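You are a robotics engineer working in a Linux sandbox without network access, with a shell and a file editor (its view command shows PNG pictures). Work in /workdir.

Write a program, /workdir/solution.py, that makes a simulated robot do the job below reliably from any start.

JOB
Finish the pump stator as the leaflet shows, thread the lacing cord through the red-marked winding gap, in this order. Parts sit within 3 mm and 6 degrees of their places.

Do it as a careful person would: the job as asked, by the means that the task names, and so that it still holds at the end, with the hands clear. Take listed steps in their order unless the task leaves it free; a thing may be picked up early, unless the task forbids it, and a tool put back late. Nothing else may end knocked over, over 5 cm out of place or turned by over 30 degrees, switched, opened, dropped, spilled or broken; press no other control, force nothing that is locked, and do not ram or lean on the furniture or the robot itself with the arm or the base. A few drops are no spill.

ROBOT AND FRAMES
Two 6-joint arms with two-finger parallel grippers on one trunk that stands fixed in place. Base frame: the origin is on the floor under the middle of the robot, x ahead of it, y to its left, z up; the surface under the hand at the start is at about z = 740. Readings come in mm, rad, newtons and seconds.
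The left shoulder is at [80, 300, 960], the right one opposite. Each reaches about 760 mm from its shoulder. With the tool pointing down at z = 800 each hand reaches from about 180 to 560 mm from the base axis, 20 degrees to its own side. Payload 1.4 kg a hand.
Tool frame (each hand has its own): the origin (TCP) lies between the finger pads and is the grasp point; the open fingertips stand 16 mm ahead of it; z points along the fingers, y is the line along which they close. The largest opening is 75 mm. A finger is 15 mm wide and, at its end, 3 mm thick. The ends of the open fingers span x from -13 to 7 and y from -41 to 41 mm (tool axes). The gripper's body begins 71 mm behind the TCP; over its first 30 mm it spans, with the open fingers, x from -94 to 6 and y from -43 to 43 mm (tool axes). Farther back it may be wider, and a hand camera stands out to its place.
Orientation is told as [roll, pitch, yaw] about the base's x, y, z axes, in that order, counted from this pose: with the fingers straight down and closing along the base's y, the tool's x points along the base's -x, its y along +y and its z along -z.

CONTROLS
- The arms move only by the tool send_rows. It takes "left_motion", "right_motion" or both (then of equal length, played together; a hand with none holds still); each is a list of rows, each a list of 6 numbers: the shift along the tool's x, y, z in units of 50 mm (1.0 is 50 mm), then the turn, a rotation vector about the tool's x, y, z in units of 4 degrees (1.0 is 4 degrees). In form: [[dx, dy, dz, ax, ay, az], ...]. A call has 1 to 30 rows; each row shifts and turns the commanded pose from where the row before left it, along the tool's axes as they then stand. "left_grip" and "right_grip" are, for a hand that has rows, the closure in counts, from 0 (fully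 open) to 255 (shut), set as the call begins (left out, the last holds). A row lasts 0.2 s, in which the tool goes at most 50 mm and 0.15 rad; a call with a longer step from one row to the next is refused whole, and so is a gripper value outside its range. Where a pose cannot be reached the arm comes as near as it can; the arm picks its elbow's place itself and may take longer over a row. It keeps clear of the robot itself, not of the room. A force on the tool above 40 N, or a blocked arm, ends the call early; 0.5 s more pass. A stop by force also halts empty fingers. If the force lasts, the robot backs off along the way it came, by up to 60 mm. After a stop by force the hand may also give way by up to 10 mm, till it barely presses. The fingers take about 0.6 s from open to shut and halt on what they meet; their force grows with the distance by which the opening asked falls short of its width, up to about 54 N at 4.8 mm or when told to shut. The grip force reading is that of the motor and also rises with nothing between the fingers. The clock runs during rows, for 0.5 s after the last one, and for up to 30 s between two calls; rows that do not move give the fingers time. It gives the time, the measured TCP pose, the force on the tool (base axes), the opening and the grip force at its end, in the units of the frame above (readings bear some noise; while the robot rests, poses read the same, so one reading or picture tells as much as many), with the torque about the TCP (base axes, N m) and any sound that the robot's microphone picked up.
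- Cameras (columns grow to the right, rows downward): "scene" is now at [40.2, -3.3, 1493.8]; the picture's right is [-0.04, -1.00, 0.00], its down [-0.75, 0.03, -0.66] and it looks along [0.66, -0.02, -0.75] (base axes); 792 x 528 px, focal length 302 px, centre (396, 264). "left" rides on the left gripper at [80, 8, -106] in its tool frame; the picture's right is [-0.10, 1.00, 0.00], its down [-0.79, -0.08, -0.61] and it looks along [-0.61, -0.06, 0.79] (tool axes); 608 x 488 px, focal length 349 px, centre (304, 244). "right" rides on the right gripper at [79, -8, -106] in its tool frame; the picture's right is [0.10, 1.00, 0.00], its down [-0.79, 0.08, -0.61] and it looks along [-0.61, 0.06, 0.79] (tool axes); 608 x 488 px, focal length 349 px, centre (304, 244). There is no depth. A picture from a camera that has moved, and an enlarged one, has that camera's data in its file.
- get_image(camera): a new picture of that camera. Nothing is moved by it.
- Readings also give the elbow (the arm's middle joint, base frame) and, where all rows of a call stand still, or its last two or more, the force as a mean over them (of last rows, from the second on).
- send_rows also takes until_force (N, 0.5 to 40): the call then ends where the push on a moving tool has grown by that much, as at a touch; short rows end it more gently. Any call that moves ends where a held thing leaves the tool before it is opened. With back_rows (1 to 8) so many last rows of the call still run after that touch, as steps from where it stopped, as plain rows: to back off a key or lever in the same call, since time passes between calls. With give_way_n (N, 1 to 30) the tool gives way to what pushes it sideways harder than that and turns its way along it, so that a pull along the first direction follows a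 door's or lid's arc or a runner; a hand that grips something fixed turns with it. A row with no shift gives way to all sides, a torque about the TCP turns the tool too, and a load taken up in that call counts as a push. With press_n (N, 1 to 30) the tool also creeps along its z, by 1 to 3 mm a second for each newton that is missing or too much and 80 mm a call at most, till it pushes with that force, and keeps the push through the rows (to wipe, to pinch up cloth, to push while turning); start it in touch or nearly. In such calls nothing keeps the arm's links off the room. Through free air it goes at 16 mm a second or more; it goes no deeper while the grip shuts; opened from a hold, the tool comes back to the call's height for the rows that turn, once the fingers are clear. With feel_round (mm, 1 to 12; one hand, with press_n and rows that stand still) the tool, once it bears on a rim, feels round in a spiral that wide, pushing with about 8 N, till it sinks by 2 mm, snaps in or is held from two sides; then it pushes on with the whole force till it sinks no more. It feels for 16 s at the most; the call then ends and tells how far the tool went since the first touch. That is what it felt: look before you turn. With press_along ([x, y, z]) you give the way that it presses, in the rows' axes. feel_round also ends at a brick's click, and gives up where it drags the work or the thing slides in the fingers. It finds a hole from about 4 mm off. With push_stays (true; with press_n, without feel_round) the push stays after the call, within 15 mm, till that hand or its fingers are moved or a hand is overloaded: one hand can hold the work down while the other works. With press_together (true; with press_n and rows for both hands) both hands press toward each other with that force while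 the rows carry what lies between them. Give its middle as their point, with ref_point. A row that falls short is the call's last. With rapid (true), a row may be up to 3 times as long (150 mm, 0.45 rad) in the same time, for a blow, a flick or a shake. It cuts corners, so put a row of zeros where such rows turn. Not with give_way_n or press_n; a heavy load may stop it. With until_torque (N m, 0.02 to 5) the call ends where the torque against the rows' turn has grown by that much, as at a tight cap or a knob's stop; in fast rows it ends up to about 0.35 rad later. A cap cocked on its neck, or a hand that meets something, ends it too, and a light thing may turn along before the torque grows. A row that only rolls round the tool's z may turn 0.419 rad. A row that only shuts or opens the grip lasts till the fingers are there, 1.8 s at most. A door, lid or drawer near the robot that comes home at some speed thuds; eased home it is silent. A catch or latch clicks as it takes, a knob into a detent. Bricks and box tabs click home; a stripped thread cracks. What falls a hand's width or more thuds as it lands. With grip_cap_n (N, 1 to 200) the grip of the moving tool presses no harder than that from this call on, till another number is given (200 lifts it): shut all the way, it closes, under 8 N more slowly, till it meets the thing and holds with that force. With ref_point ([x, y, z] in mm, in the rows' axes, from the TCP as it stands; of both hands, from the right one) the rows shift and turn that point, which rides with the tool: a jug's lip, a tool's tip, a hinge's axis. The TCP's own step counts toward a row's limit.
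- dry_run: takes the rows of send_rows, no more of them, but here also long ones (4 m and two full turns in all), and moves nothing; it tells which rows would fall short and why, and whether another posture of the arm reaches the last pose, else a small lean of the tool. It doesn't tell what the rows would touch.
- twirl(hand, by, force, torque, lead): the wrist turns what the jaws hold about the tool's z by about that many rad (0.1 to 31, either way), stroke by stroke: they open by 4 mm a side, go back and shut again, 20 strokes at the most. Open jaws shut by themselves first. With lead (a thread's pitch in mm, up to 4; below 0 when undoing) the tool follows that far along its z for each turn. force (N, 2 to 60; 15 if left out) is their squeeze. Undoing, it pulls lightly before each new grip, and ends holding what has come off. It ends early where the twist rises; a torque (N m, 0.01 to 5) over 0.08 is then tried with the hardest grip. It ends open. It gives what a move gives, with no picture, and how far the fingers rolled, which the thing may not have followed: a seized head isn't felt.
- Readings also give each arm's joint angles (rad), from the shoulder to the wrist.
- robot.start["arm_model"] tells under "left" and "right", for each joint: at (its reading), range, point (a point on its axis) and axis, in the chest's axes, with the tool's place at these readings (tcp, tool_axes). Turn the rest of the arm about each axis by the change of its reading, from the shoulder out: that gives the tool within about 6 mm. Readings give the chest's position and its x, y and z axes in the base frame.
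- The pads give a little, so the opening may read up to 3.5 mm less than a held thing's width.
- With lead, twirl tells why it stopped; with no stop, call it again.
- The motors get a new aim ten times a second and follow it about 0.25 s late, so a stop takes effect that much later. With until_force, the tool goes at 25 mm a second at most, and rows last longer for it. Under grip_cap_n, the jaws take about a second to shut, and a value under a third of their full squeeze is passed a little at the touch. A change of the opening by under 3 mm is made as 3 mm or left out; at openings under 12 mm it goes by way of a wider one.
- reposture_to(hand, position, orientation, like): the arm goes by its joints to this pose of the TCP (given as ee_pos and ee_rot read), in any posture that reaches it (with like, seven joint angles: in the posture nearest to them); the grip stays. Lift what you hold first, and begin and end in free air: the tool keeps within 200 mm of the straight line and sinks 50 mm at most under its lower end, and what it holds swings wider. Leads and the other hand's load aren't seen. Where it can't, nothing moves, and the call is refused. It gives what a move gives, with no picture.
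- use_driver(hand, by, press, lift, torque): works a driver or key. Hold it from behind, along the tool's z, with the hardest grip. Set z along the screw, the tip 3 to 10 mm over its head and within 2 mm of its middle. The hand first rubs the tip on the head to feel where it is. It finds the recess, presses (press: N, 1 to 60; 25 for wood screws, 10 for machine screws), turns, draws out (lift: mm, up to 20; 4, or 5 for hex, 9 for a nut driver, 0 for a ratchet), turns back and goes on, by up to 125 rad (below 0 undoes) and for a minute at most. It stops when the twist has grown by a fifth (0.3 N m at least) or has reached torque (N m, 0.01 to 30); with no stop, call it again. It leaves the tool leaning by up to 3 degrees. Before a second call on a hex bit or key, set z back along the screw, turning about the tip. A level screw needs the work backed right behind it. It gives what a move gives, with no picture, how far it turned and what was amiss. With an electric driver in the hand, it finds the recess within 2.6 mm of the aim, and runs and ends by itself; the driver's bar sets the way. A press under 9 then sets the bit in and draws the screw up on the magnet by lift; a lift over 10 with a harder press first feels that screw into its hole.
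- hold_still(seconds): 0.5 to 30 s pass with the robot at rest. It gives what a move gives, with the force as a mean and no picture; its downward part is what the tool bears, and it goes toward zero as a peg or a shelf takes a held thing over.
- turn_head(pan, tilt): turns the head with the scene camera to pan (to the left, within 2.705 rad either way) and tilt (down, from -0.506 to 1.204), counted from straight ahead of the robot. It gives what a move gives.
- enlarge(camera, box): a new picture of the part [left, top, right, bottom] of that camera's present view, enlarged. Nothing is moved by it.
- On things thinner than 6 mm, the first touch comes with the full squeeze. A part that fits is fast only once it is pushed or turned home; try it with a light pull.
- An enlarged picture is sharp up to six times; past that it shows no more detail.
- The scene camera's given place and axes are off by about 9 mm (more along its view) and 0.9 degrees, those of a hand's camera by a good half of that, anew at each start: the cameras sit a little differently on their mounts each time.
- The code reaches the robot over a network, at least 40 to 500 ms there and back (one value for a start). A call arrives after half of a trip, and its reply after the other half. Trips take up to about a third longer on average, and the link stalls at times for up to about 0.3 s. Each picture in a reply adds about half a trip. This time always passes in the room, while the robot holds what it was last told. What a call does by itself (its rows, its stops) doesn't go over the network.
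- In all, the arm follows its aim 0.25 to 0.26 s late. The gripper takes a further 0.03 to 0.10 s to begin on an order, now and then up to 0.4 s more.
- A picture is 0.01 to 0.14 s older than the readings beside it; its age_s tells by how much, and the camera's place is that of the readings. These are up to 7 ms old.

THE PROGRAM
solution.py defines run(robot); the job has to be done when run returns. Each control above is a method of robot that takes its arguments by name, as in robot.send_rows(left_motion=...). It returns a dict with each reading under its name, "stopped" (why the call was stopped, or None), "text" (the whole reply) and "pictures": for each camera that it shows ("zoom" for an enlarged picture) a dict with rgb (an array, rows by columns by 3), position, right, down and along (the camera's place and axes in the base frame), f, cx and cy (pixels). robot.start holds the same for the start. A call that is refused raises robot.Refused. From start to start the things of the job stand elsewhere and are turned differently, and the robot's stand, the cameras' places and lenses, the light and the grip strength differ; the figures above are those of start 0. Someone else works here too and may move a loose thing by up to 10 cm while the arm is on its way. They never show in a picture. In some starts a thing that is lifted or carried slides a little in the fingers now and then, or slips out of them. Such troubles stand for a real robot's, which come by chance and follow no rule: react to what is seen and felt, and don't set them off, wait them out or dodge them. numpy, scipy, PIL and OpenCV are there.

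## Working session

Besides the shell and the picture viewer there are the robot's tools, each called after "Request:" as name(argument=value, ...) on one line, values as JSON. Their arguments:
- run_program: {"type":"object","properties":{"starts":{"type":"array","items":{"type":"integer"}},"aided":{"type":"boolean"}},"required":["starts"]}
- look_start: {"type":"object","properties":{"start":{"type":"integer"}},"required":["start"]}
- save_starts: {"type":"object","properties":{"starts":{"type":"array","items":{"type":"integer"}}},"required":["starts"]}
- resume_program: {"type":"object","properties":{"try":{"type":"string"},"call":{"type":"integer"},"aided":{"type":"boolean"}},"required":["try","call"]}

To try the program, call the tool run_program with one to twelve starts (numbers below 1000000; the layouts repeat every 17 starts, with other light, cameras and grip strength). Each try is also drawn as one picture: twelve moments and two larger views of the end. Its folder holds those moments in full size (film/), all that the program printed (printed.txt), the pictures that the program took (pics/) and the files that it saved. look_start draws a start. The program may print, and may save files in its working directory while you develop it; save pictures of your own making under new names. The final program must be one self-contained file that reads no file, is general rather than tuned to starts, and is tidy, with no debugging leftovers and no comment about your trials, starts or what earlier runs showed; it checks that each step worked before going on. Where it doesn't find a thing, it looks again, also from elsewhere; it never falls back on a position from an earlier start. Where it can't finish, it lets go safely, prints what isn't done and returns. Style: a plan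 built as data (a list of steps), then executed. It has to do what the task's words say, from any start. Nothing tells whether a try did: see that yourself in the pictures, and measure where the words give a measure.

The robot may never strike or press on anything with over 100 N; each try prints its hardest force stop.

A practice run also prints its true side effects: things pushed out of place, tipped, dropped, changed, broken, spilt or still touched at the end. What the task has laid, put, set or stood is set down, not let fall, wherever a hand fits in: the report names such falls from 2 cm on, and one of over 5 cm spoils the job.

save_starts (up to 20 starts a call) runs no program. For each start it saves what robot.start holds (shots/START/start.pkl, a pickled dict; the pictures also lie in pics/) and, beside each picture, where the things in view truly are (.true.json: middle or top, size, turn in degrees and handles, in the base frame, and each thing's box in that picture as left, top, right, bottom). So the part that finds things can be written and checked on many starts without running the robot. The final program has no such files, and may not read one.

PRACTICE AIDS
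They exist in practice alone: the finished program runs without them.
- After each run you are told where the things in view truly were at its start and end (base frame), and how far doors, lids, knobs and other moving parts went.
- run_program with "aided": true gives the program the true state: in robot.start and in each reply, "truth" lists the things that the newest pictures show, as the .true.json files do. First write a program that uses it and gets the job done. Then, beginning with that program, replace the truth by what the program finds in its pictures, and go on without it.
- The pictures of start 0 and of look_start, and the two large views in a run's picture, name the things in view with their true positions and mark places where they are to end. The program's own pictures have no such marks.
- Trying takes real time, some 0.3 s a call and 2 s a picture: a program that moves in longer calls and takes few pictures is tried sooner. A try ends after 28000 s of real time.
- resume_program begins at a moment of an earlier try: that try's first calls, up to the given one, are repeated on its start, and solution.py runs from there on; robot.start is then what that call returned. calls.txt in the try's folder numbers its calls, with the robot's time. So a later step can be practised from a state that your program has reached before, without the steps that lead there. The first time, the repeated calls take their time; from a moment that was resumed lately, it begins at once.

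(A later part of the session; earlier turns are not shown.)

Request:
run_program(starts=[0,18,24], aided=true)

```text
start 0: the program ran to its end; ended at 840 s after 531 calls; force stops 0; side effects: ws sleeve blue is still touched; picture: runs/017_start0/film.png
truly, at the start (base frame, mm): slot wedge middle [546.0, 365.0, 779.0], turned -90.0 degrees; slot wedge middle [546.0, 329.0, 779.0], turned -90.0 degrees; slot wedge middle [546.0, 293.0, 779.0], turned -90.0 degrees; slot wedge middle [546.0, 257.0, 779.0], turned -90.0 degrees; slot wedge middle [546.0, 221.0, 779.0], turned -90.0 degrees; slot wedge middle [546.0, 185.0, 779.0], turned -90.0 degrees; phase separator middle [525.0, -200.0, 766.0], turned -90.0 degrees; phase separator middle [525.0, -248.0, 766.0], turned -90.0 degrees; phase separator middle [525.0, -296.0, 766.0], turned -90.0 degrees; blue lead sleeve middle [525.0, -345.0, 782.0], turned -90.0 degrees; lacing cord middle [500.0, -54.0, 772.0]; red-marked winding gap top [554.0, 4.0, 843.0], turned -45.0 degrees; lacing bodkin middle [517.0, -105.0, 755.0], turned -91.0 degrees; yellow patch lead middle [500.0, 549.0, 743.0]; blue patch lead middle [600.0, 549.0, 743.0]; blue plug middle [626.0, 660.0, 746.0], turned 0.0 degrees
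truly, at the end (base frame, mm): slot wedge middle [546.0, 365.0, 779.0], turned -90.0 degrees; slot wedge middle [546.0, 329.0, 779.0], turned -90.0 degrees; slot wedge middle [546.0, 293.0, 779.0], turned -90.0 degrees; slot wedge middle [546.0, 257.0, 779.0], turned -90.0 degrees; slot wedge middle [546.0, 221.0, 779.0], turned -90.0 degrees; slot wedge middle [546.0, 185.0, 779.0], turned -90.0 degrees; phase separator middle [652.0, 67.0, 868.0], turned -69.0 degrees; phase separator middle [650.0, 23.0, 868.0], turned -112.0 degrees; phase separator middle [619.0, -11.0, 868.0], turned -157.0 degrees; blue lead sleeve middle [547.0, 97.0, 1057.0], turned 30.0 degrees; lacing cord middle [500.0, -54.0, 772.0]; red-marked winding gap top [554.0, 4.0, 843.0], turned -45.0 degrees; yellow patch lead middle [500.0, 549.0, 743.0]; yellow plug middle [474.0, 660.0, 746.0], turned 0.0 degrees; lacing bodkin middle [517.0, -105.0, 755.0], turned -91.0 degrees; yellow plug middle [526.0, 660.0, 746.0], turned 0.0 degrees

start 18: the program ran to its end; ended at 430 s after 238 calls; force stops 0; side effects: none; picture: runs/017_start18/film.png
truly, at the start (base frame, mm): slot wedge middle [496.0, 365.0, 779.0], turned -90.0 degrees; slot wedge middle [496.0, 329.0, 779.0], turned -90.0 degrees; slot wedge middle [496.0, 293.0, 779.0], turned -90.0 degrees; slot wedge middle [496.0, 257.0, 779.0], turned -90.0 degrees; slot wedge middle [496.0, 221.0, 779.0], turned -90.0 degrees; slot wedge middle [496.0, 185.0, 779.0], turned -90.0 degrees; phase separator middle [475.0, -200.0, 766.0], turned -90.0 degrees; phase separator middle [475.0, -248.0, 766.0], turned -90.0 degrees; phase separator middle [475.0, -296.0, 766.0], turned -90.0 degrees; red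 lead sleeve middle [475.0, -382.0, 782.0], turned -90.0 degrees; yellow lead sleeve middle [475.0, -419.0, 782.0], turned -90.0 degrees; blue lead sleeve middle [475.0, -345.0, 782.0], turned -90.0 degrees; lacing cord middle [454.0, -55.0, 772.0]; red-marked winding gap top [504.0, 4.0, 843.0], turned -45.0 degrees; lacing bodkin middle [488.0, -113.0, 746.0], turned -91.0 degrees; yellow patch lead middle [450.0, 549.0, 743.0]
truly, at the end (base frame, mm): slot wedge middle [496.0, 365.0, 779.0], turned -90.0 degrees; slot wedge middle [496.0, 329.0, 779.0], turned -90.0 degrees; slot wedge middle [496.0, 293.0, 779.0], turned -90.0 degrees; slot wedge middle [496.0, 257.0, 779.0], turned -90.0 degrees; slot wedge middle [496.0, 221.0, 779.0], turned -90.0 degrees; slot wedge middle [496.0, 185.0, 779.0], turned -90.0 degrees; phase separator middle [602.0, 68.0, 868.0], turned -68.0 degrees; phase separator middle [569.0, -9.0, 868.0], turned -156.0 degrees; phase separator middle [600.0, 24.0, 867.0], turned -113.0 degrees; red lead sleeve middle [571.0, 106.0, 896.0], turned -27.0 degrees; blue lead sleeve middle [475.0, -345.0, 782.0], turned -90.0 degrees; lacing cord middle [454.0, -55.0, 772.0]; red-marked winding gap top [504.0, 4.0, 843.0], turned -45.0 degrees; lacing bodkin middle [488.0, -113.0, 746.0], turned -91.0 degrees; yellow patch lead middle [450.0, 549.0, 743.0]; yellow plug middle [424.0, 660.0, 746.0], turned 0.0 degrees

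start 24: the program ran to its end; ended at 353 s after 187 calls; force stops 0; side effects: none; picture: runs/017_start24/film.png
truly, at the start (base frame, mm): slot wedge middle [446.0, 465.0, 779.0], turned -90.0 degrees; slot wedge middle [446.0, 429.0, 779.0], turned -90.0 degrees; slot wedge middle [446.0, 393.0, 779.0], turned -90.0 degrees; slot wedge middle [446.0, 357.0, 779.0], turned -90.0 degrees; slot wedge middle [446.0, 321.0, 779.0], turned -90.0 degrees; slot wedge middle [446.0, 285.0, 779.0], turned -90.0 degrees; phase separator middle [425.0, -100.0, 766.0], turned -90.0 degrees; phase separator middle [425.0, -148.0, 766.0], turned -90.0 degrees; phase separator middle [425.0, -196.0, 766.0], turned -90.0 degrees; red lead sleeve middle [425.0, -282.0, 782.0], turned -90.0 degrees; yellow lead sleeve middle [425.0, -319.0, 782.0], turned -90.0 degrees; blue lead sleeve middle [425.0, -245.0, 782.0], turned -90.0 degrees; lacing cord middle [400.0, 45.0, 773.0]; red-marked winding gap top [454.0, 104.0, 843.0], turned -45.0 degrees; lacing bodkin middle [419.0, -19.0, 755.0], turned -89.0 degrees; pump stator leaflet middle [764.0, 241.0, 873.0], turned -82.0 degrees
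truly, at the end (base frame, mm): slot wedge middle [446.0, 465.0, 779.0], turned -90.0 degrees; slot wedge middle [446.0, 429.0, 779.0], turned -90.0 degrees; slot wedge middle [446.0, 393.0, 779.0], turned -90.0 degrees; slot wedge middle [446.0, 357.0, 779.0], turned -90.0 degrees; slot wedge middle [446.0, 321.0, 779.0], turned -90.0 degrees; slot wedge middle [446.0, 285.0, 779.0], turned -90.0 degrees; phase separator middle [550.0, 167.0, 868.0], turned -68.0 degrees; phase separator middle [550.0, 123.0, 868.0], turned -112.0 degrees; red lead sleeve middle [624.0, 361.0, 744.0], turned 145.0 degrees; yellow lead sleeve middle [425.0, -319.0, 782.0], turned -90.0 degrees; blue lead sleeve middle [425.0, -245.0, 782.0], turned -90.0 degrees; lacing cord middle [400.0, 45.0, 773.0]; lacing bodkin middle [419.0, -19.0, 755.0], turned -89.0 degrees
```

```bash
cd /workdir; grep -v 'settle\|  lower\|CHECK' runs/017_start0/log.txt | cut -c6-170 | sed -n '/=====/,$p' | sed 's/phase separator/sep/' | head -100
```

```text
 c30 t95 ===== sep at 22.5 degrees 
 c30 t95 chain 20.53 [('left', 68)] 3.00 
 c33 t106 look left sep 0.91 83 [-2.9  -1.75 -0.34 -0.2  -0.06  0.31] [2.62 4.81 1.  ] [ov12]
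 c36 t110 look left sep 0.97 75 [-1.8   2.21  0.15  0.15  0.11  0.31] [0.37 2.39 0.25] [ov13]
 c40 t117 closed 0.00 [ 0.8  -0.33  0.11 -0.01  0.04  0.22] [ 0.82 -0.64  0.32] 
 c42 t120 held sep 0.92 59 [ 0.29 -0.2   0.37 -0.27 -0.09  0.39] | wide 0.92 59 [ 0.36 -0.74  0.35 -0.26 -0.08  0.36]  [ov14]
 c42 t120 chain 16.17 [('left', 144)] 3.00 
 c44 t126 stator left 0.42 52 [ 5.59  2.3  -1.45  0.12 -0.    0.14] [ov15]
 c44 t126 held sep 0.59 41 [-0.72  0.26 -0.28  0.3   0.55 -0.39] | wide 0.61 42 [-1.1   2.56  0.76  2.28  0.9  -0.49]  [ov16]
 c44 t126 AT [-0.71  0.24 41.43  0.16  0.04 -0.91] 
 c47 t130 stator left 0.46 86 [ 4.78  0.77 -2.66 -0.37 -0.   -0.21] [ov17]
 c47 t130 held sep 0.59 41 [-0.53  0.1  -0.06  0.07  0.38 -0.24] | wide 0.69 60 [-0.79  2.46 -0.44  2.72  0.94  0.14] SLID [ov18]
 c47 t130 AT [-2.23  2.94 11.66  2.66  1.21 -0.75] 
 c53 t138 stator left 0.49 74 [ 5.26 -1.27 -0.69  0.35  0.05  0.5 ] [ov19]
 c53 t138 held sep 0.77 62 [-0.13 -0.63  1.32 -1.15  0.06  0.05] | wide 0.71 67 [-0.67  3.37 -2.35  5.45  1.24  0.41]  [ov20]
 c53 t138 AT [-3.36  2.07  6.86 -1.32 -0.04 -0.1 ] 
 c65 t155 ENTRY [-0.32 -0.25 -7.13 -0.78  0.48 -0.36] 
 c74 t167 RELEASE [-0.43 -0.63 -9.29 -1.39  0.19 -0.74] 
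 c75 t167 before [ov21]
 c78 t171 stator left 0.77 112 [ 2.05 -0.75  0.21  0.    0.07 -0.27] [ov22]
 c78 t171 SEATED 0.25 7 [ 1.17  0.16  0.3  -0.29  0.73  0.75] [ov23]
 c78 t171 TRUTH sep [654.0, 68.0, 872.0] yaw -68.00 tilt 20 [857.0, 887.0] 
 c78 t171 ===== sep at -22.5 degrees 
 c78 t171 chain 39.60 [('left', 68), ('right', 32)] 3.00 
 c80 t181 look left sep 0.98 88 [-4.62 -2.48  0.04 -0.43 -0.05  0.1 ] [2.49 4.94 1.01] [ov24]
 c84 t187 look left sep 0.98 61 [-0.66  0.27 -0.44  0.04  0.07  0.02] [0.39 2.53 0.25] [ov25]
 c91 t198 closed 0.00 [ 1.31 -0.33 -0.31  0.3   0.61  0.06] [-2.1   1.85  0.25] 
 c93 t201 held sep 0.95 59 [ 0.13 -0.69  1.   -1.16 -0.23  0.25] | wide 0.98 61 [ 0.16 -0.81  0.79 -2.13 -0.4   0.27]  [ov26]
 c93 t201 chain 31.17 [('left', 144), ('right', 32)] 3.00 
 c96 t212 look right sep 0.99 124 [ 0.64 -0.13  2.11 -1.14 -0.16 -0.12] [0.47 0.76 0.47] [ov27]
 c100 t219 look right sep 0.91 67 [-0.14 -0.16 -1.07 -0.04 -0.15  0.11] [0.3  1.19 0.3 ] [ov28]
 c103 t224 closed 0.00 [-0.04  0.43  0.04 -0.06 -0.03  0.39] [-1.42 -0.7   0.15] 
 c106 t228 held sep 0.87 72 [-0.39  0.1  -0.26  0.19  0.99 -0.67] | wide 0.87 73 [-0.37  0.32 -0.32  0.39  1.05 -0.69]  [ov29]
 c106 t228 chain 0.00 [('right', 144)] 3.00 
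 c109 t238 stator right 0.90 196 [ 0.19  0.78 -1.51 -0.08 -0.28  0.05] [ov30]
 c109 t238 held sep 0.88 72 [-0.48  0.    0.06  0.08  0.61 -0.2 ] | wide 0.89 68 [-0.6  -0.89  0.25 -1.    1.24 -0.88]  [ov31]
 c109 t238 AT [ 0.42 -0.32 44.98  0.23 -0.45  0.75] 
 c115 t246 stator right 0.77 119 [-0.62  0.12  0.09 -0.06 -0.12  0.  ] [ov32]
 c115 t246 held sep 0.99 78 [-0.4  -0.   -0.05  0.02  0.79 -0.71] | wide 0.97 77 [-0.45 -0.   -0.13  0.3   1.09 -1.04]  [ov33]
 c115 t246 AT [ 0.79  0.39 10.82 -0.02  0.04  0.21] 
 c119 t251 stator right 0.74 123 [-0.15  0.19  0.08  0.02 -0.03  0.  ] [ov34]
 c119 t251 held sep 0.99 78 [-0.38 -0.   -0.04  0.    0.79 -0.73] | wide 1.00 82 [-0.38  0.36 -0.29  0.94  0.99 -1.04]  [ov35]
 c119 t251 AT [ 0.55  0.18  3.9   0.09 -0.01  0.19] 
 c123 t257 ENTRY [ 0.08  0.07 -7.42 -0.03  0.    0.08] 
 c124 t258 RELEASE [-0.    0.05 -9.9   0.02 -0.05  0.09] 
 c125 t258 before [ov36]
 c128 t263 stator right 0.80 179 [ 0.2   0.06  0.58 -0.02 -0.01 -0.08] [ov37]
 c128 t263 SEATED 0.93 57 [ 0.22  0.09  1.29  0.47 -0.25 -0.24] [ov38]
 c128 t263 TRUTH sep [652.0, 67.0, 868.0] yaw -69.00 tilt 10 [853.0, 882.0] 
 c128 t263 TRUTH sep [650.0, 23.0, 868.0] yaw -112.00 tilt 0 [853.0, 882.0] 
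 c128 t263 ===== sep at -67.5 degrees 
 c128 t263 chain 3.38 [('right', 20)] 3.00 
 c130 t268 look right sep 0.82 73 [-5.27 -0.79 -1.05 -0.24  0.23 -0.5 ] [1.33 3.34 1.94] [ov39]
 c133 t273 look right sep 0.00 0 [0. 0. 0. 0. 0. 0.] None [ov40]
 c136 t278 closed 0.40 [ 0.37  0.91 -0.17  0.15  0.34  0.26] [-0.29  0.27  0.29] 
 c138 t281 held sep 0.69 75 [-0.96  1.52 -0.37  1.65  1.64  0.57] | wide 0.89 98 [-1.06  3.02 -1.65 -0.79  2.17  0.39] SLID [ov41]
 c138 t281 chain 1.46 [('right', 144)] 3.00 
 c140 t286 stator right 0.49 211 [ 0.36 -0.53 -0.02  0.04 -0.4  -0.11] [ov42]
 c140 t286 held sep 0.93 103 [-0.04 -0.04 -0.26  0.03  0.12 -0.04] | wide 0.92 102 [-0.05  0.33 -0.4   0.56  0.16 -0.13]  [ov43]
 c140 t286 AT [-2.78  0.64 37.31 -0.63  0.46  0.05] 
 c145 t293 stator right 0.60 136 [ 0.05 -1.26 -0.2  -0.03  0.12  0.04] [ov44]
 c145 t293 held sep 0.87 97 [-0.05 -0.09 -0.13 -0.1   0.16 -0.09] | wide 0.92 102 [-0.09 -0.2  -0.46 -1.03  0.34 -0.2 ]  [ov45]
 c145 t293 AT [-1.39 -0.92 11.07 -0.32  0.28  0.07] 
 c150 t300 stator right 0.60 110 [-0.31  0.56 -0.24 -0.04  0.04  0.03] [ov46]
 c150 t300 held sep 0.91 101 [-0.01 -0.3  -0.27 -0.3   0.08 -0.06] | wide 0.88 105 [-0.02 -3.31 -3.19 -4.16  0.16  0.07]  [ov47]
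 c150 t300 AT [ 0.74  0.49  4.96 -0.02  0.18 -0.04] 
 c155 t307 ENTRY [-0.13  1.31 -7.12  0.68  0.29  0.01] 
 c157 t310 RELEASE [  0.48   1.43 -10.6    0.79   0.24  -0.03] 
 c158 t310 before [ov48]
 c161 t315 stator right 0.52 154 [-0.36  0.67 -0.12  0.08  0.17 -0.04] [ov49]
 c161 t315 SEATED 0.19 17 [ 0.33  0.05  0.05 -0.08  0.35  0.08] [ov50]
 c161 t315 TRUTH sep [652.0, 67.0, 868.0] yaw -69.00 tilt 10 [853.0, 882.0] 
 c161 t315 TRUTH sep [650.0, 23.0, 868.0] yaw -112.00 tilt 0 [853.0, 882.0] 
 c161 t315 TRUTH sep [619.0, -11.0, 868.0] yaw -157.00 tilt 9 [853.0, 882.0] 
 c161 t315 ===== red sleeve on its lead 
 c161 t315 chain 3.49 [('right', 6)] 3.00 
 c163 t323 look right red sleeve 0.93 64 [ 6.76 -8.02 -3.   -0.63  0.63  0.37] [3.61 1.54 0.58] [ov51]
 c166 t327 look right red sleeve 0.54 41 [-9.89  6.13  1.63 -0.91 -0.78  0.55] [1.74 0.3  0.28] [ov52]
 c168 t331 closed 6.20 [-1.07  0.25 -0.21 -0.23 -0.18 -0.16] [-0.75  0.4   0.65] 
 c170 t334 held red sleeve 0.90 65 [-1.21  1.93  0.69  1.41  0.55  0.76] | wide 0.84 61 [-3.36  1.69  1.1   1.27 -0.45  1.08]  [ov53]
 c170 t334 chain 1.07 [('right', 40)] 3.00 
 c172 t341 stator right 0.00 0 [0. 0. 0. 0. 0. 0.] [ov54]
 c172 t341 held red sleeve 0.89 64 [-0.92  1.64  0.73  1.45  0.47  0.44] | wide 0.95 69 [-6.74  1.01  1.6   0.81  2.68  0.68]  [ov55]
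 c172 t341 AT [ 0.77  1.33 41.04  0.07 -0.17 -0.07] 
 c177 t347 stator right 0.96 46 [ 2.79 -1.03  0.48  0.03  0.   -0.09] [ov56]
 c177 t347 held red sleeve 0.89 64 [-0.48  1.77  0.66  1.53  0.14  0.49] | wide 0.93 69 [-6.58  0.95  1.63  0.67  1.28  0.73]  [ov57]
 c177 t347 AT [ 0.27 -0.03 10.55  0.26  0.01 -0.19] 
 c181 t353 stator right 0.97 59 [ 2.85 -0.82  0.81  0.03 -0.07 -0.12] [ov58]
 c181 t353 held red sleeve 0.86 62 [-0.3   1.88  0.62  1.6   0.    0.52] | wide 0.93 69 [-6.69  0.93  1.57  0.57  1.72  0.88]  [ov59]
 c181 t353 AT [-0.27  2.66  1.37  0.3  -0.09 -0.05] 
 c187 t362 ENTRY [-0.33  0.12 -8.32  0.13 -0.52 -0.06] 
 c195 t372 RELEASE [  0.1    0.03 -50.66   0.06  -0.61  -0.17] 
 c196 t372 before [ov60]
 c199 t378 stator right 0.88 21 [-0.59  0.3  -0.31 -0.03 -0.05  0.03] [ov61]
 c199 t378 SEATED 0.56 14 [-0.13 -0.99  0.92  1.4  -0.2  -0.01] [ov62]
 c199 t378 TRUTH red lead sleeve [613.0, 98.0, 889.0] yaw -60.00 tilt 0 [866.0, 911.0] 
 c199 t378 ===== yellow sleeve on its lead 
 c199 t378 chain 3.56 [('right', 7)] 3.00 
 c201 t388 look right yellow sleeve 0.80 52 [ 4.15 -1.73 -1.78 -1.12 -0.08  0.1 ] [4.19 0.86 0.37] [ov63]
 c204 t394 look right yellow sleeve 0.56 46 [-9.1  -0.31  0.45 -0.22  0.94  0.34] [1.56 1.15 0.44] [ov64]
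```

```bash
cd /workdir; wc -l dev/*.py; ls runs
```

```text
   190 dev/arm.py
    41 dev/ba.py
   104 dev/bench.py
   112 dev/body.py
    19 dev/calfit.py
    43 dev/calmodel.py
    14 dev/dbg.py
    75 dev/devlog.py
    19 dev/e1.py
    11 dev/e10.py
    23 dev/e2.py
    23 dev/e3.py
    26 dev/e4.py
    35 dev/e5.py
    37 dev/e6.py
    29 dev/e7.py
    57 dev/e8.py
    41 dev/e9.py
   169 dev/eyes.py
    35 dev/feas.py
    26 dev/feas2.py
    28 dev/fing.py
   106 dev/geom.py
   205 dev/grips.py
    40 dev/kin.py
    34 dev/off.py
    38 dev/old_grips.py
    74 dev/old_work.py
     4 dev/ov.py
    37 dev/reach.py
    29 dev/resid.py
   224 dev/shapes.py
    17 dev/sheet.py
   279 dev/vision.py
   185 dev/work.py
    56 dev/xl.py
  2485 total
002_start0
003_start7
004_start7
005_start7
006_start0
007_start16
008_start0
008_start19
008_start24
009_start0
009_start19
010_start0
010_start19
011_start0
012_start0
012_start19
013_start0
014_start0
015_start0
016_start0
016_start18
016_start28
017_start0
017_start18
017_start24
```

```bash
cd /workdir/dev; cat geom.py vision.py
```

```text
import collections
import functools
import heapq
import itertools

import cv2
import numpy as np
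from scipy.spatial.transform import Rotation

# ---------------------------------------------------------------- geometry

X, Y, Z = np.eye(3)
HERE = np.eye(4)
POINTING_DOWN = np.diag([-1.0, 1.0, -1.0])


def rot(vector):
    return cv2.Rodrigues(np.asarray(vector, float))[0]


def rotvec(R):
    return Rotation.from_matrix(R).as_rotvec()


def pose(R=np.eye(3), p=(0, 0, 0)):
    T = np.eye(4)
    T[:3, :3], T[:3, 3] = R, p
    return T


def shift(*p):
    return pose(p=np.ravel(p))


def turn(axis, degrees):
    return pose(rot(np.asarray(axis) * np.radians(degrees)))


def inv(T):
    return pose(T[:3, :3].T, -T[:3, :3].T @ T[:3, 3])


def apply(T, points):
    return np.asarray(points, float) @ T[:3, :3].T + T[:3, 3]


def unit(v):
    return v / np.maximum(np.linalg.norm(v, axis=-1, keepdims=True), 1e-9)


def nudged(T, twist):
    """T shifted by twist[:3] and turned about its own origin by twist[3:], in the outer axes."""
    return pose(rot(twist[3:]) @ T[:3, :3], T[:3, 3] + twist[:3])


def twist_to(A, B):
    return np.r_[B[:3, 3] - A[:3, 3], rotvec(B[:3, :3] @ A[:3, :3].T)]


def apart(A, B):
    """Distance (mm) and angle (degrees) between two poses."""
    twist = twist_to(A, B)
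    return np.linalg.norm(twist[:3]), np.degrees(np.linalg.norm(twist[3:]))


def tool_axes(heading, tilt):
    """The tool leaning from straight down by tilt toward heading (degrees), closing level."""
    return turn(Z, heading) @ turn(Y, -tilt) @ pose(POINTING_DOWN)


def station(angle, radius=0.0, z=0.0):
    """A frame on the stator: x points outward, y along the circle, z up."""
    return turn(Z, angle) @ shift(radius, 0, z)


def spread(mm, degrees):
    return np.r_[np.ones(3) * mm, np.ones(3) * np.radians(degrees)]


def cross_matrix(v):
    return np.cross(np.eye(3), v)


def leverage(T, point):
    """How a pose at this point, fixed to frame T, moves with a twist in T's own axes."""
    R = T[:3, :3]
    return np.block([[R, -cross_matrix(point - T[:3, 3]) @ R], [np.zeros((3, 3)), R]])


def box_distance(points, middle, half):
    beyond = np.abs(points - middle) - half
    return np.linalg.norm(np.maximum(beyond, 0), axis=-1) + np.minimum(beyond.max(-1), 0)


def rod_distance(points, a, b, radius):
    a, way = np.asarray(a, float), np.subtract(b, a)
    along = np.clip((points - a) @ way / (way @ way), 0, 1)
    return np.linalg.norm(points - a - along[..., None] * way, axis=-1) - radius


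def box_corners(middle, half):
    return middle + np.array([(x, y, z) for x in (-1, 1) for y in (-1, 1) for z in (-1, 1)]) * half


def line(a, b, step):
    return np.linspace(a, b, int(np.linalg.norm(np.subtract(b, a)) / step) + 2)
from geom import *

# ---------------------------------------------------------------- fitting outlines to pictures

# A cue weighs the logarithms of red, green and blue so that the inside of an edge scores high.
DARK, DIM = (-0.6, -0.25, -0.15), (-1.6, -0.2, -0.2)
RED, BLUE, YELLOW = (1.3, -1.3, 0), (-0.8, 0, 0.8), (0, 1.0, -1.0)
GREEN, COPPER, WHITE, EITHER = (-1.5, 1.5, 0), (0.8, 0, -0.8), (-0.6, 0, 0.8), (0, 0, 0)


class View:
    """A picture with its camera's pose (x right, y down, z along)."""

    def __init__(self, picture, T=None):
        self.rgb = np.asarray(picture["rgb"])
        self.plain = self.rgb.astype(np.float32)
        self.log = np.log(self.plain + 12)
        self.f, self.centre = picture["f"], np.array([picture["cx"], picture["cy"]]) - 0.5
        axes = np.column_stack([picture[k] for k in ("right", "down", "along")])
        self.told = pose(Rotation.from_matrix(axes).as_matrix(), picture["position"])
        self.T = self.told if T is None else T
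        self.size = np.array(self.rgb.shape[1::-1])
        self.screens = []
        self.slopes = {}

    def project(self, points):
        local = apply(inv(self.T), points)
        depth = np.maximum(local[..., 2], 1.0)
        return self.centre + self.f * local[..., :2] / depth[..., None], depth

    def ray(self, pixel):
        xy = (np.asarray(pixel, float) - self.centre) / self.f
        return unit(np.concatenate([xy, np.ones_like(xy[..., :1])], -1) @ self.T[:3, :3].T)

    def at_height(self, pixel, z):
        ray, eye = self.ray(pixel), self.T[:3, 3]
        return eye + ray * ((z - eye[2]) / ray[..., 2])[..., None]

    def frames(self, points, border=4):
        pixels, depth = self.project(points)
        return ((pixels > border) & (pixels < self.size - 1 - border)).all(-1) & (depth > 20)

    def shows(self, points):
        shown = self.frames(points)
        for screen in self.screens:
            shown[shown] = ~hidden(points[shown], self.T[:3, 3], screen)
        return shown


def hidden(points, eye, solid):
    """Which of the points have something solid on the way to the eye."""
    if not len(points):
        return np.zeros(0, bool)
    span = np.linalg.norm(eye - points, axis=1)
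    steps = np.r_[np.arange(2, 20, 1.5), np.arange(20, 150, 3.0), np.arange(150, 420, 9.0)]
    steps = steps[steps < span.max() - 20]
    spots = points[:, None] + unit(eye - points)[:, None] * steps[:, None]
    return (solid(spots.reshape(-1, 3)).reshape(spots.shape[:2]) & (steps < span[:, None] - 20)).any(1)


def sample(image, pixels):
    flat = pixels.reshape(-1, pixels.shape[-2], 2).astype(np.float32)
    values = cv2.remap(image, flat, None, cv2.INTER_LINEAR, borderMode=cv2.BORDER_REPLICATE)
    return values.reshape(pixels.shape[:-1] + image.shape[2:])


def edge(a, b, outward, cue, step=1.5):
    """Rows of point, direction, outward direction and cue along a straight edge."""
    a, b = np.asarray(a, float), np.asarray(b, float)
    count = max(1, int(np.linalg.norm(b - a) / step))
    points = a + (b - a) * ((np.arange(count) + 0.5) / count)[:, None]
    return np.hstack([points, np.tile(np.r_[unit(b - a), outward, cue], (count, 1))])


def arc(radius, z, outward, cue, step, span=(0, 360), centre=(0, 0)):
    """The same along a level arc; outward is given as (radial, upward)."""
    count = max(1, int(np.radians(span[1] - span[0]) * radius / step))
    angles = np.radians(span[0] + (span[1] - span[0]) * (np.arange(count) + 0.5) / count)
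    radial = np.c_[np.cos(angles), np.sin(angles), np.zeros(count)]
    return np.hstack([radial * radius + np.r_[centre, z], np.cross(Z, radial),
                      radial * outward[0] + Z * outward[1], np.tile(cue, (count, 1))])


def moved(T, edges):
    R = T[:3, :3]
    return np.hstack([apply(T, edges[:, :3]), edges[:, 3:6] @ R.T, edges[:, 6:9] @ R.T, edges[:, 9:]])


def flanks(eye, centre, radius, low, high, cue, step=1.5):
    """The two contour lines of an upright cylinder."""
    toward = np.r_[eye[:2] - centre[:2], 0]
    lean = radius / np.linalg.norm(toward)
    rows = []
    for side in (-1, 1):
        normal = unit(toward) * lean + side * np.cross(Z, unit(toward)) * np.sqrt(max(1 - lean ** 2, 0))
        foot = np.r_[centre[:2], 0] + normal * radius
        rows.append(edge(foot + Z * low, foot + Z * high, normal, cue, step))
    return np.vstack(rows)


def contour(corners, eye, cue, step=1.2):
    """The contour of the convex body with these corners."""
    middle = corners.mean(0)
    sight = unit(middle - eye)
    across = unit(np.cross(sight, (0.31, 0.52, 0.8)))
    rays = corners - eye
    flat = np.c_[rays @ across, rays @ np.cross(sight, across)] / (rays @ sight)[:, None]
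    ring = corners[cv2.convexHull((flat * 1000).astype(np.float32), returnPoints=False)[:, 0]]
    rows = []
    for a, b in zip(ring, np.roll(ring, -1, 0)):
        outward = unit(np.cross(a - eye, b - eye))
        rows.append(edge(a, b, outward * np.sign(outward @ (a - middle)), cue, step if np.linalg.norm(b - a) > 12 else step / 2))
    return np.vstack(rows)


def outline(pieces, eye, cue):
    """The outline of several convex bodies together."""
    contours = [contour(corners, eye, cue) for corners in pieces]
    rows = np.vstack(contours)
    beside = rows[:, :3] + 0.15 * rows[:, 6:9] - eye
    return rows[~np.any([(beside @ each[:, 6:9].T < 0).all(1) for each in contours], 0)]


def image_edges(view, edges):
    """Pixels of edge points and their outward unit normals in the picture."""
    pixels, depth = view.project(edges[:, :3])
    along = unit(view.project(edges[:, :3] + 0.1 * edges[:, 3:6])[0] - pixels)
    normals = np.c_[along[:, 1], -along[:, 0]]
    outward = view.project(edges[:, :3] + 0.1 * edges[:, 6:9])[0] - pixels
    return pixels, normals * np.where((normals * outward).sum(1) < 0, -1, 1)[:, None], depth


def contrast(difference, cues):
    """How well a step in colour (inside less outside) suits each edge's cue, from 0 to 1."""
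    signed = np.einsum("n...c,nc->n...", difference, cues)
    unsigned = np.abs(difference).mean(-1)
    free = ~cues.any(1).reshape((-1,) + (1,) * (signed.ndim - 1))
    strength = np.maximum(np.where(free, unsigned, signed), 0)
    return strength / (strength + 0.25)


def falls(profile):
    """The drop from inside to outside at each place along profiles across edges."""
    return (2 * (profile[:, 2:-4] + profile[:, 1:-5] - profile[:, 4:-2] - profile[:, 5:-1])
            + profile[:, :-6] - profile[:, 6:]) / 5


def seek_edges(view, edges, reach):
    """For each edge point, the offset (pixels) to the likeliest step within reach, and its strength."""
    pixels, normals, _ = image_edges(view, edges)
    pitch = max(0.5, reach / 12)
    half = int(np.ceil(reach / pitch)) + 8
    offsets = np.arange(-half, half + 1) * pitch
    along = np.c_[normals[:, 1], -normals[:, 0]]
    lines = pixels[:, None] + normals[:, None] * offsets[:, None]
    profile = sum(sample(view.plain, lines + along[:, None] * k) for k in (-2, -1, 0, 1, 2)) / 5
    steps, offsets = contrast(falls(np.log(profile + 12)), edges[:, 9:]), offsets[3:-3]
    here = steps[:, 4:-4]
    merit = here * (here >= steps[:, 3:-5]) * (here > steps[:, 5:-3]) * np.exp(-0.5 * (offsets[4:-4] / (0.6 * reach)) ** 2)
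    rows, best = np.arange(len(edges)), merit.argmax(1) + 4
    strength = np.where(merit.max(1) > 0, steps[rows, best], 0)
    # Logarithms draw an edge toward its darker side, so its exact place is read from plain values.
    drops = falls(profile)
    drops = np.einsum("nkc,nc->nk", drops, unit(drops[rows, best]))
    for _ in range(3):
        best = best - 1 + np.argmax([drops[rows, best + k] for k in (-1, 0, 1)], 0)
    a, b, c = (drops[rows, best + k] for k in (-1, 0, 1))
    fine = 0.5 * (a - c) / np.minimum(a - 2 * b + c, -1e-6)
    return offsets[best] + np.clip(fine, -0.5, 0.5) * pitch, strength


def seen_edges(shape, T, view):
    """The edges of a shape at pose T that the view shows, in the shape's frame."""
    eye = apply(inv(T), view.T[:3, 3])
    edges = shape.edges(eye)
    edges = edges[np.abs((unit(eye - edges[:, :3]) * edges[:, 3:6]).sum(1)) < 0.95]
    return edges[view.shows(apply(T, edges[:, :3]))]


class Fit:
    """A fitted pose, the share of its edges that were found, their number and its covariance."""

    def __init__(self, T, share=0.0, count=0, covariance=None):
        self.T, self.share, self.count, self.covariance = T, share, count, covariance


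def refine(shape, views, T, doubt, reaches=(10, 6, 4, 2.5, 2), prior=None):
    """Pull the shape's edges onto the pictures' edges; doubt tells how far it may stray from prior."""
    prior = T if prior is None else prior
    stiffness = np.diag(1 / doubt ** 2) if doubt.ndim == 1 else np.linalg.inv(doubt)
    result = Fit(T)
    for reach in reaches:
        matches = []
        for view in views:
            local = seen_edges(shape, T, view)
            if len(local) >= 4:
                edges = moved(T, local)
                pixels, normals, _ = image_edges(view, edges)
                offsets, strength = seek_edges(view, edges, reach)
                matches.append((view, local[:, :3], normals, (pixels * normals).sum(1) + offsets, strength))
        if not matches:
            return result
        strength = np.concatenate([match[4] for match in matches])
        for scale in (reach, reach / 2, reach / 3, max(reach / 5, 0.5)):
            rows, misses = [], []
            for view, local, normals, found, _ in matches:
                points = apply(T, local)
                pixels, depth = view.project(points)
                lean = -(normals * (pixels - view.centre)).sum(1) / view.f
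                push = (np.c_[normals, lean] @ view.T[:3, :3].T) * (view.f / depth)[:, None]
                rows.append(np.hstack([push, np.cross(points - T[:3, 3], push)]))
                misses.append(found - (pixels * normals).sum(1))
            rows, misses = np.vstack(rows), np.concatenate(misses)
            weights = np.where(strength > 0.15, strength, 0) / (1 + (misses / scale) ** 2) ** 2
            weights = weights / max(1.5, reach / 2) ** 2
            normal = rows.T @ (rows * weights[:, None]) + stiffness
            T = nudged(T, np.linalg.solve(normal, rows.T @ (misses * weights) + stiffness @ twist_to(T, prior)))
        good = (strength > 0.2) & (np.abs(misses) < 1.2)
        result = Fit(T, good.mean(), int(good.sum()), np.linalg.inv(normal))
    return result


def slide(shape, view, T, reach, blur=1.5):
    """Shift the shape across the picture, by up to reach pixels, to where its edges suit best."""
    edges = seen_edges(shape, T, view)
    if len(edges) < 8:
        return 0.0, T
    edges = moved(T, edges[::len(edges) // 250 + 1])
    pixels, normals, depth = image_edges(view, edges)
    smooth = cv2.GaussianBlur(view.log, (0, 0), blur * 0.7)
    steps = np.arange(-reach, reach + 1, blur * 1.3)
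    shifts = np.stack(np.meshgrid(steps, steps), -1).reshape(-1, 2)
    spots, across = pixels[:, None] + shifts, normals[:, None] * blur * 1.2
    suits = contrast(sample(smooth, spots - across) - sample(smooth, spots + across), edges[:, 9:])
    score = suits.mean(0) * (1 - 0.15 * (shifts ** 2).sum(1) / reach ** 2)
    best = score.argmax()
    middle = pixels.mean(0)
    way = (view.ray(middle + shifts[best]) - view.ray(middle)) * depth.mean()
    return score[best], shift(way) @ T


def locate(shape, views, T, doubt, tries=1, keep=3):
    """Find the shape near pose T: slide several guesses over the first view and refine the best."""
    view = views[0]
    deviation = doubt if doubt.ndim == 1 else np.sqrt(np.diag(doubt))
    scale = view.f / np.linalg.norm(T[:3, 3] - view.T[:3, 3])
    reach = float(np.clip(2.5 * deviation[:3].max() * scale, 6, 150))
    blur = max(1.5, reach / 26)
    sight = unit(T[:3, 3] - view.T[:3, 3])
    chance = np.random.default_rng(len(views) + tries)
    guesses = [T]
    for _ in range(tries - 1):
        twist = chance.multivariate_normal(np.zeros(6), np.diag(doubt ** 2) if doubt.ndim == 1 else doubt)
        guesses.append(nudged(T, np.r_[sight * (twist[:3] @ sight), twist[3:]]))
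    slid = sorted((slide(shape, view, guess, reach, blur) for guess in guesses), key=lambda s: -s[0])
    reaches = (5 * blur, 3.5 * blur, 2.5 * blur, 4, 2.5, 2)
    fits = [refine(shape, views, guess, doubt, reaches, T) for _, guess in slid[:keep]]
    return max(fits, key=lambda fit: fit.share)


def scan(view, edges, middle, count):
    """The scores and level shifts with which these edges suit the picture best."""
    edges = edges[::len(edges) // 90 + 1]
    pixels, normals, _ = image_edges(view, edges)
    cue = tuple(edges[0, 9:])
    if cue not in view.slopes:
        smooth = cv2.GaussianBlur(view.log @ np.float32(cue), (0, 0), 1.5)
        dx, dy = (cv2.Sobel(smooth, cv2.CV_32F, k, 1 - k)[::2, ::2] / 2 for k in (1, 0))
        steps = [np.maximum(-dx * np.cos(a) - dy * np.sin(a), 0) for a in np.arange(16) * np.pi / 8]
        view.slopes[cue] = [np.pad(step / (step + 0.25), 150) for step in steps]
    height, width = np.array(view.slopes[cue][0].shape) - 300
    score = np.zeros((height, width), np.float32)
    ways = np.round(np.arctan2(normals[:, 1], normals[:, 0]) * 8 / np.pi).astype(int) % 16
    corners = np.clip((pixels - view.project(middle)[0]) / 2 + 150, 0, 300).round().astype(int)
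    for (column, row), way in zip(corners, ways):
        score += view.slopes[cue][way][row:row + height, column:column + width] / len(ways)
    rows, columns = np.nonzero(score == cv2.dilate(score, np.ones((15, 15), np.uint8)))
    return [(score[rows[k], columns[k]], view.at_height((2 * columns[k], 2 * rows[k]), middle[2]) - middle)
            for k in np.argsort(-score[rows, columns])[:count]]
```

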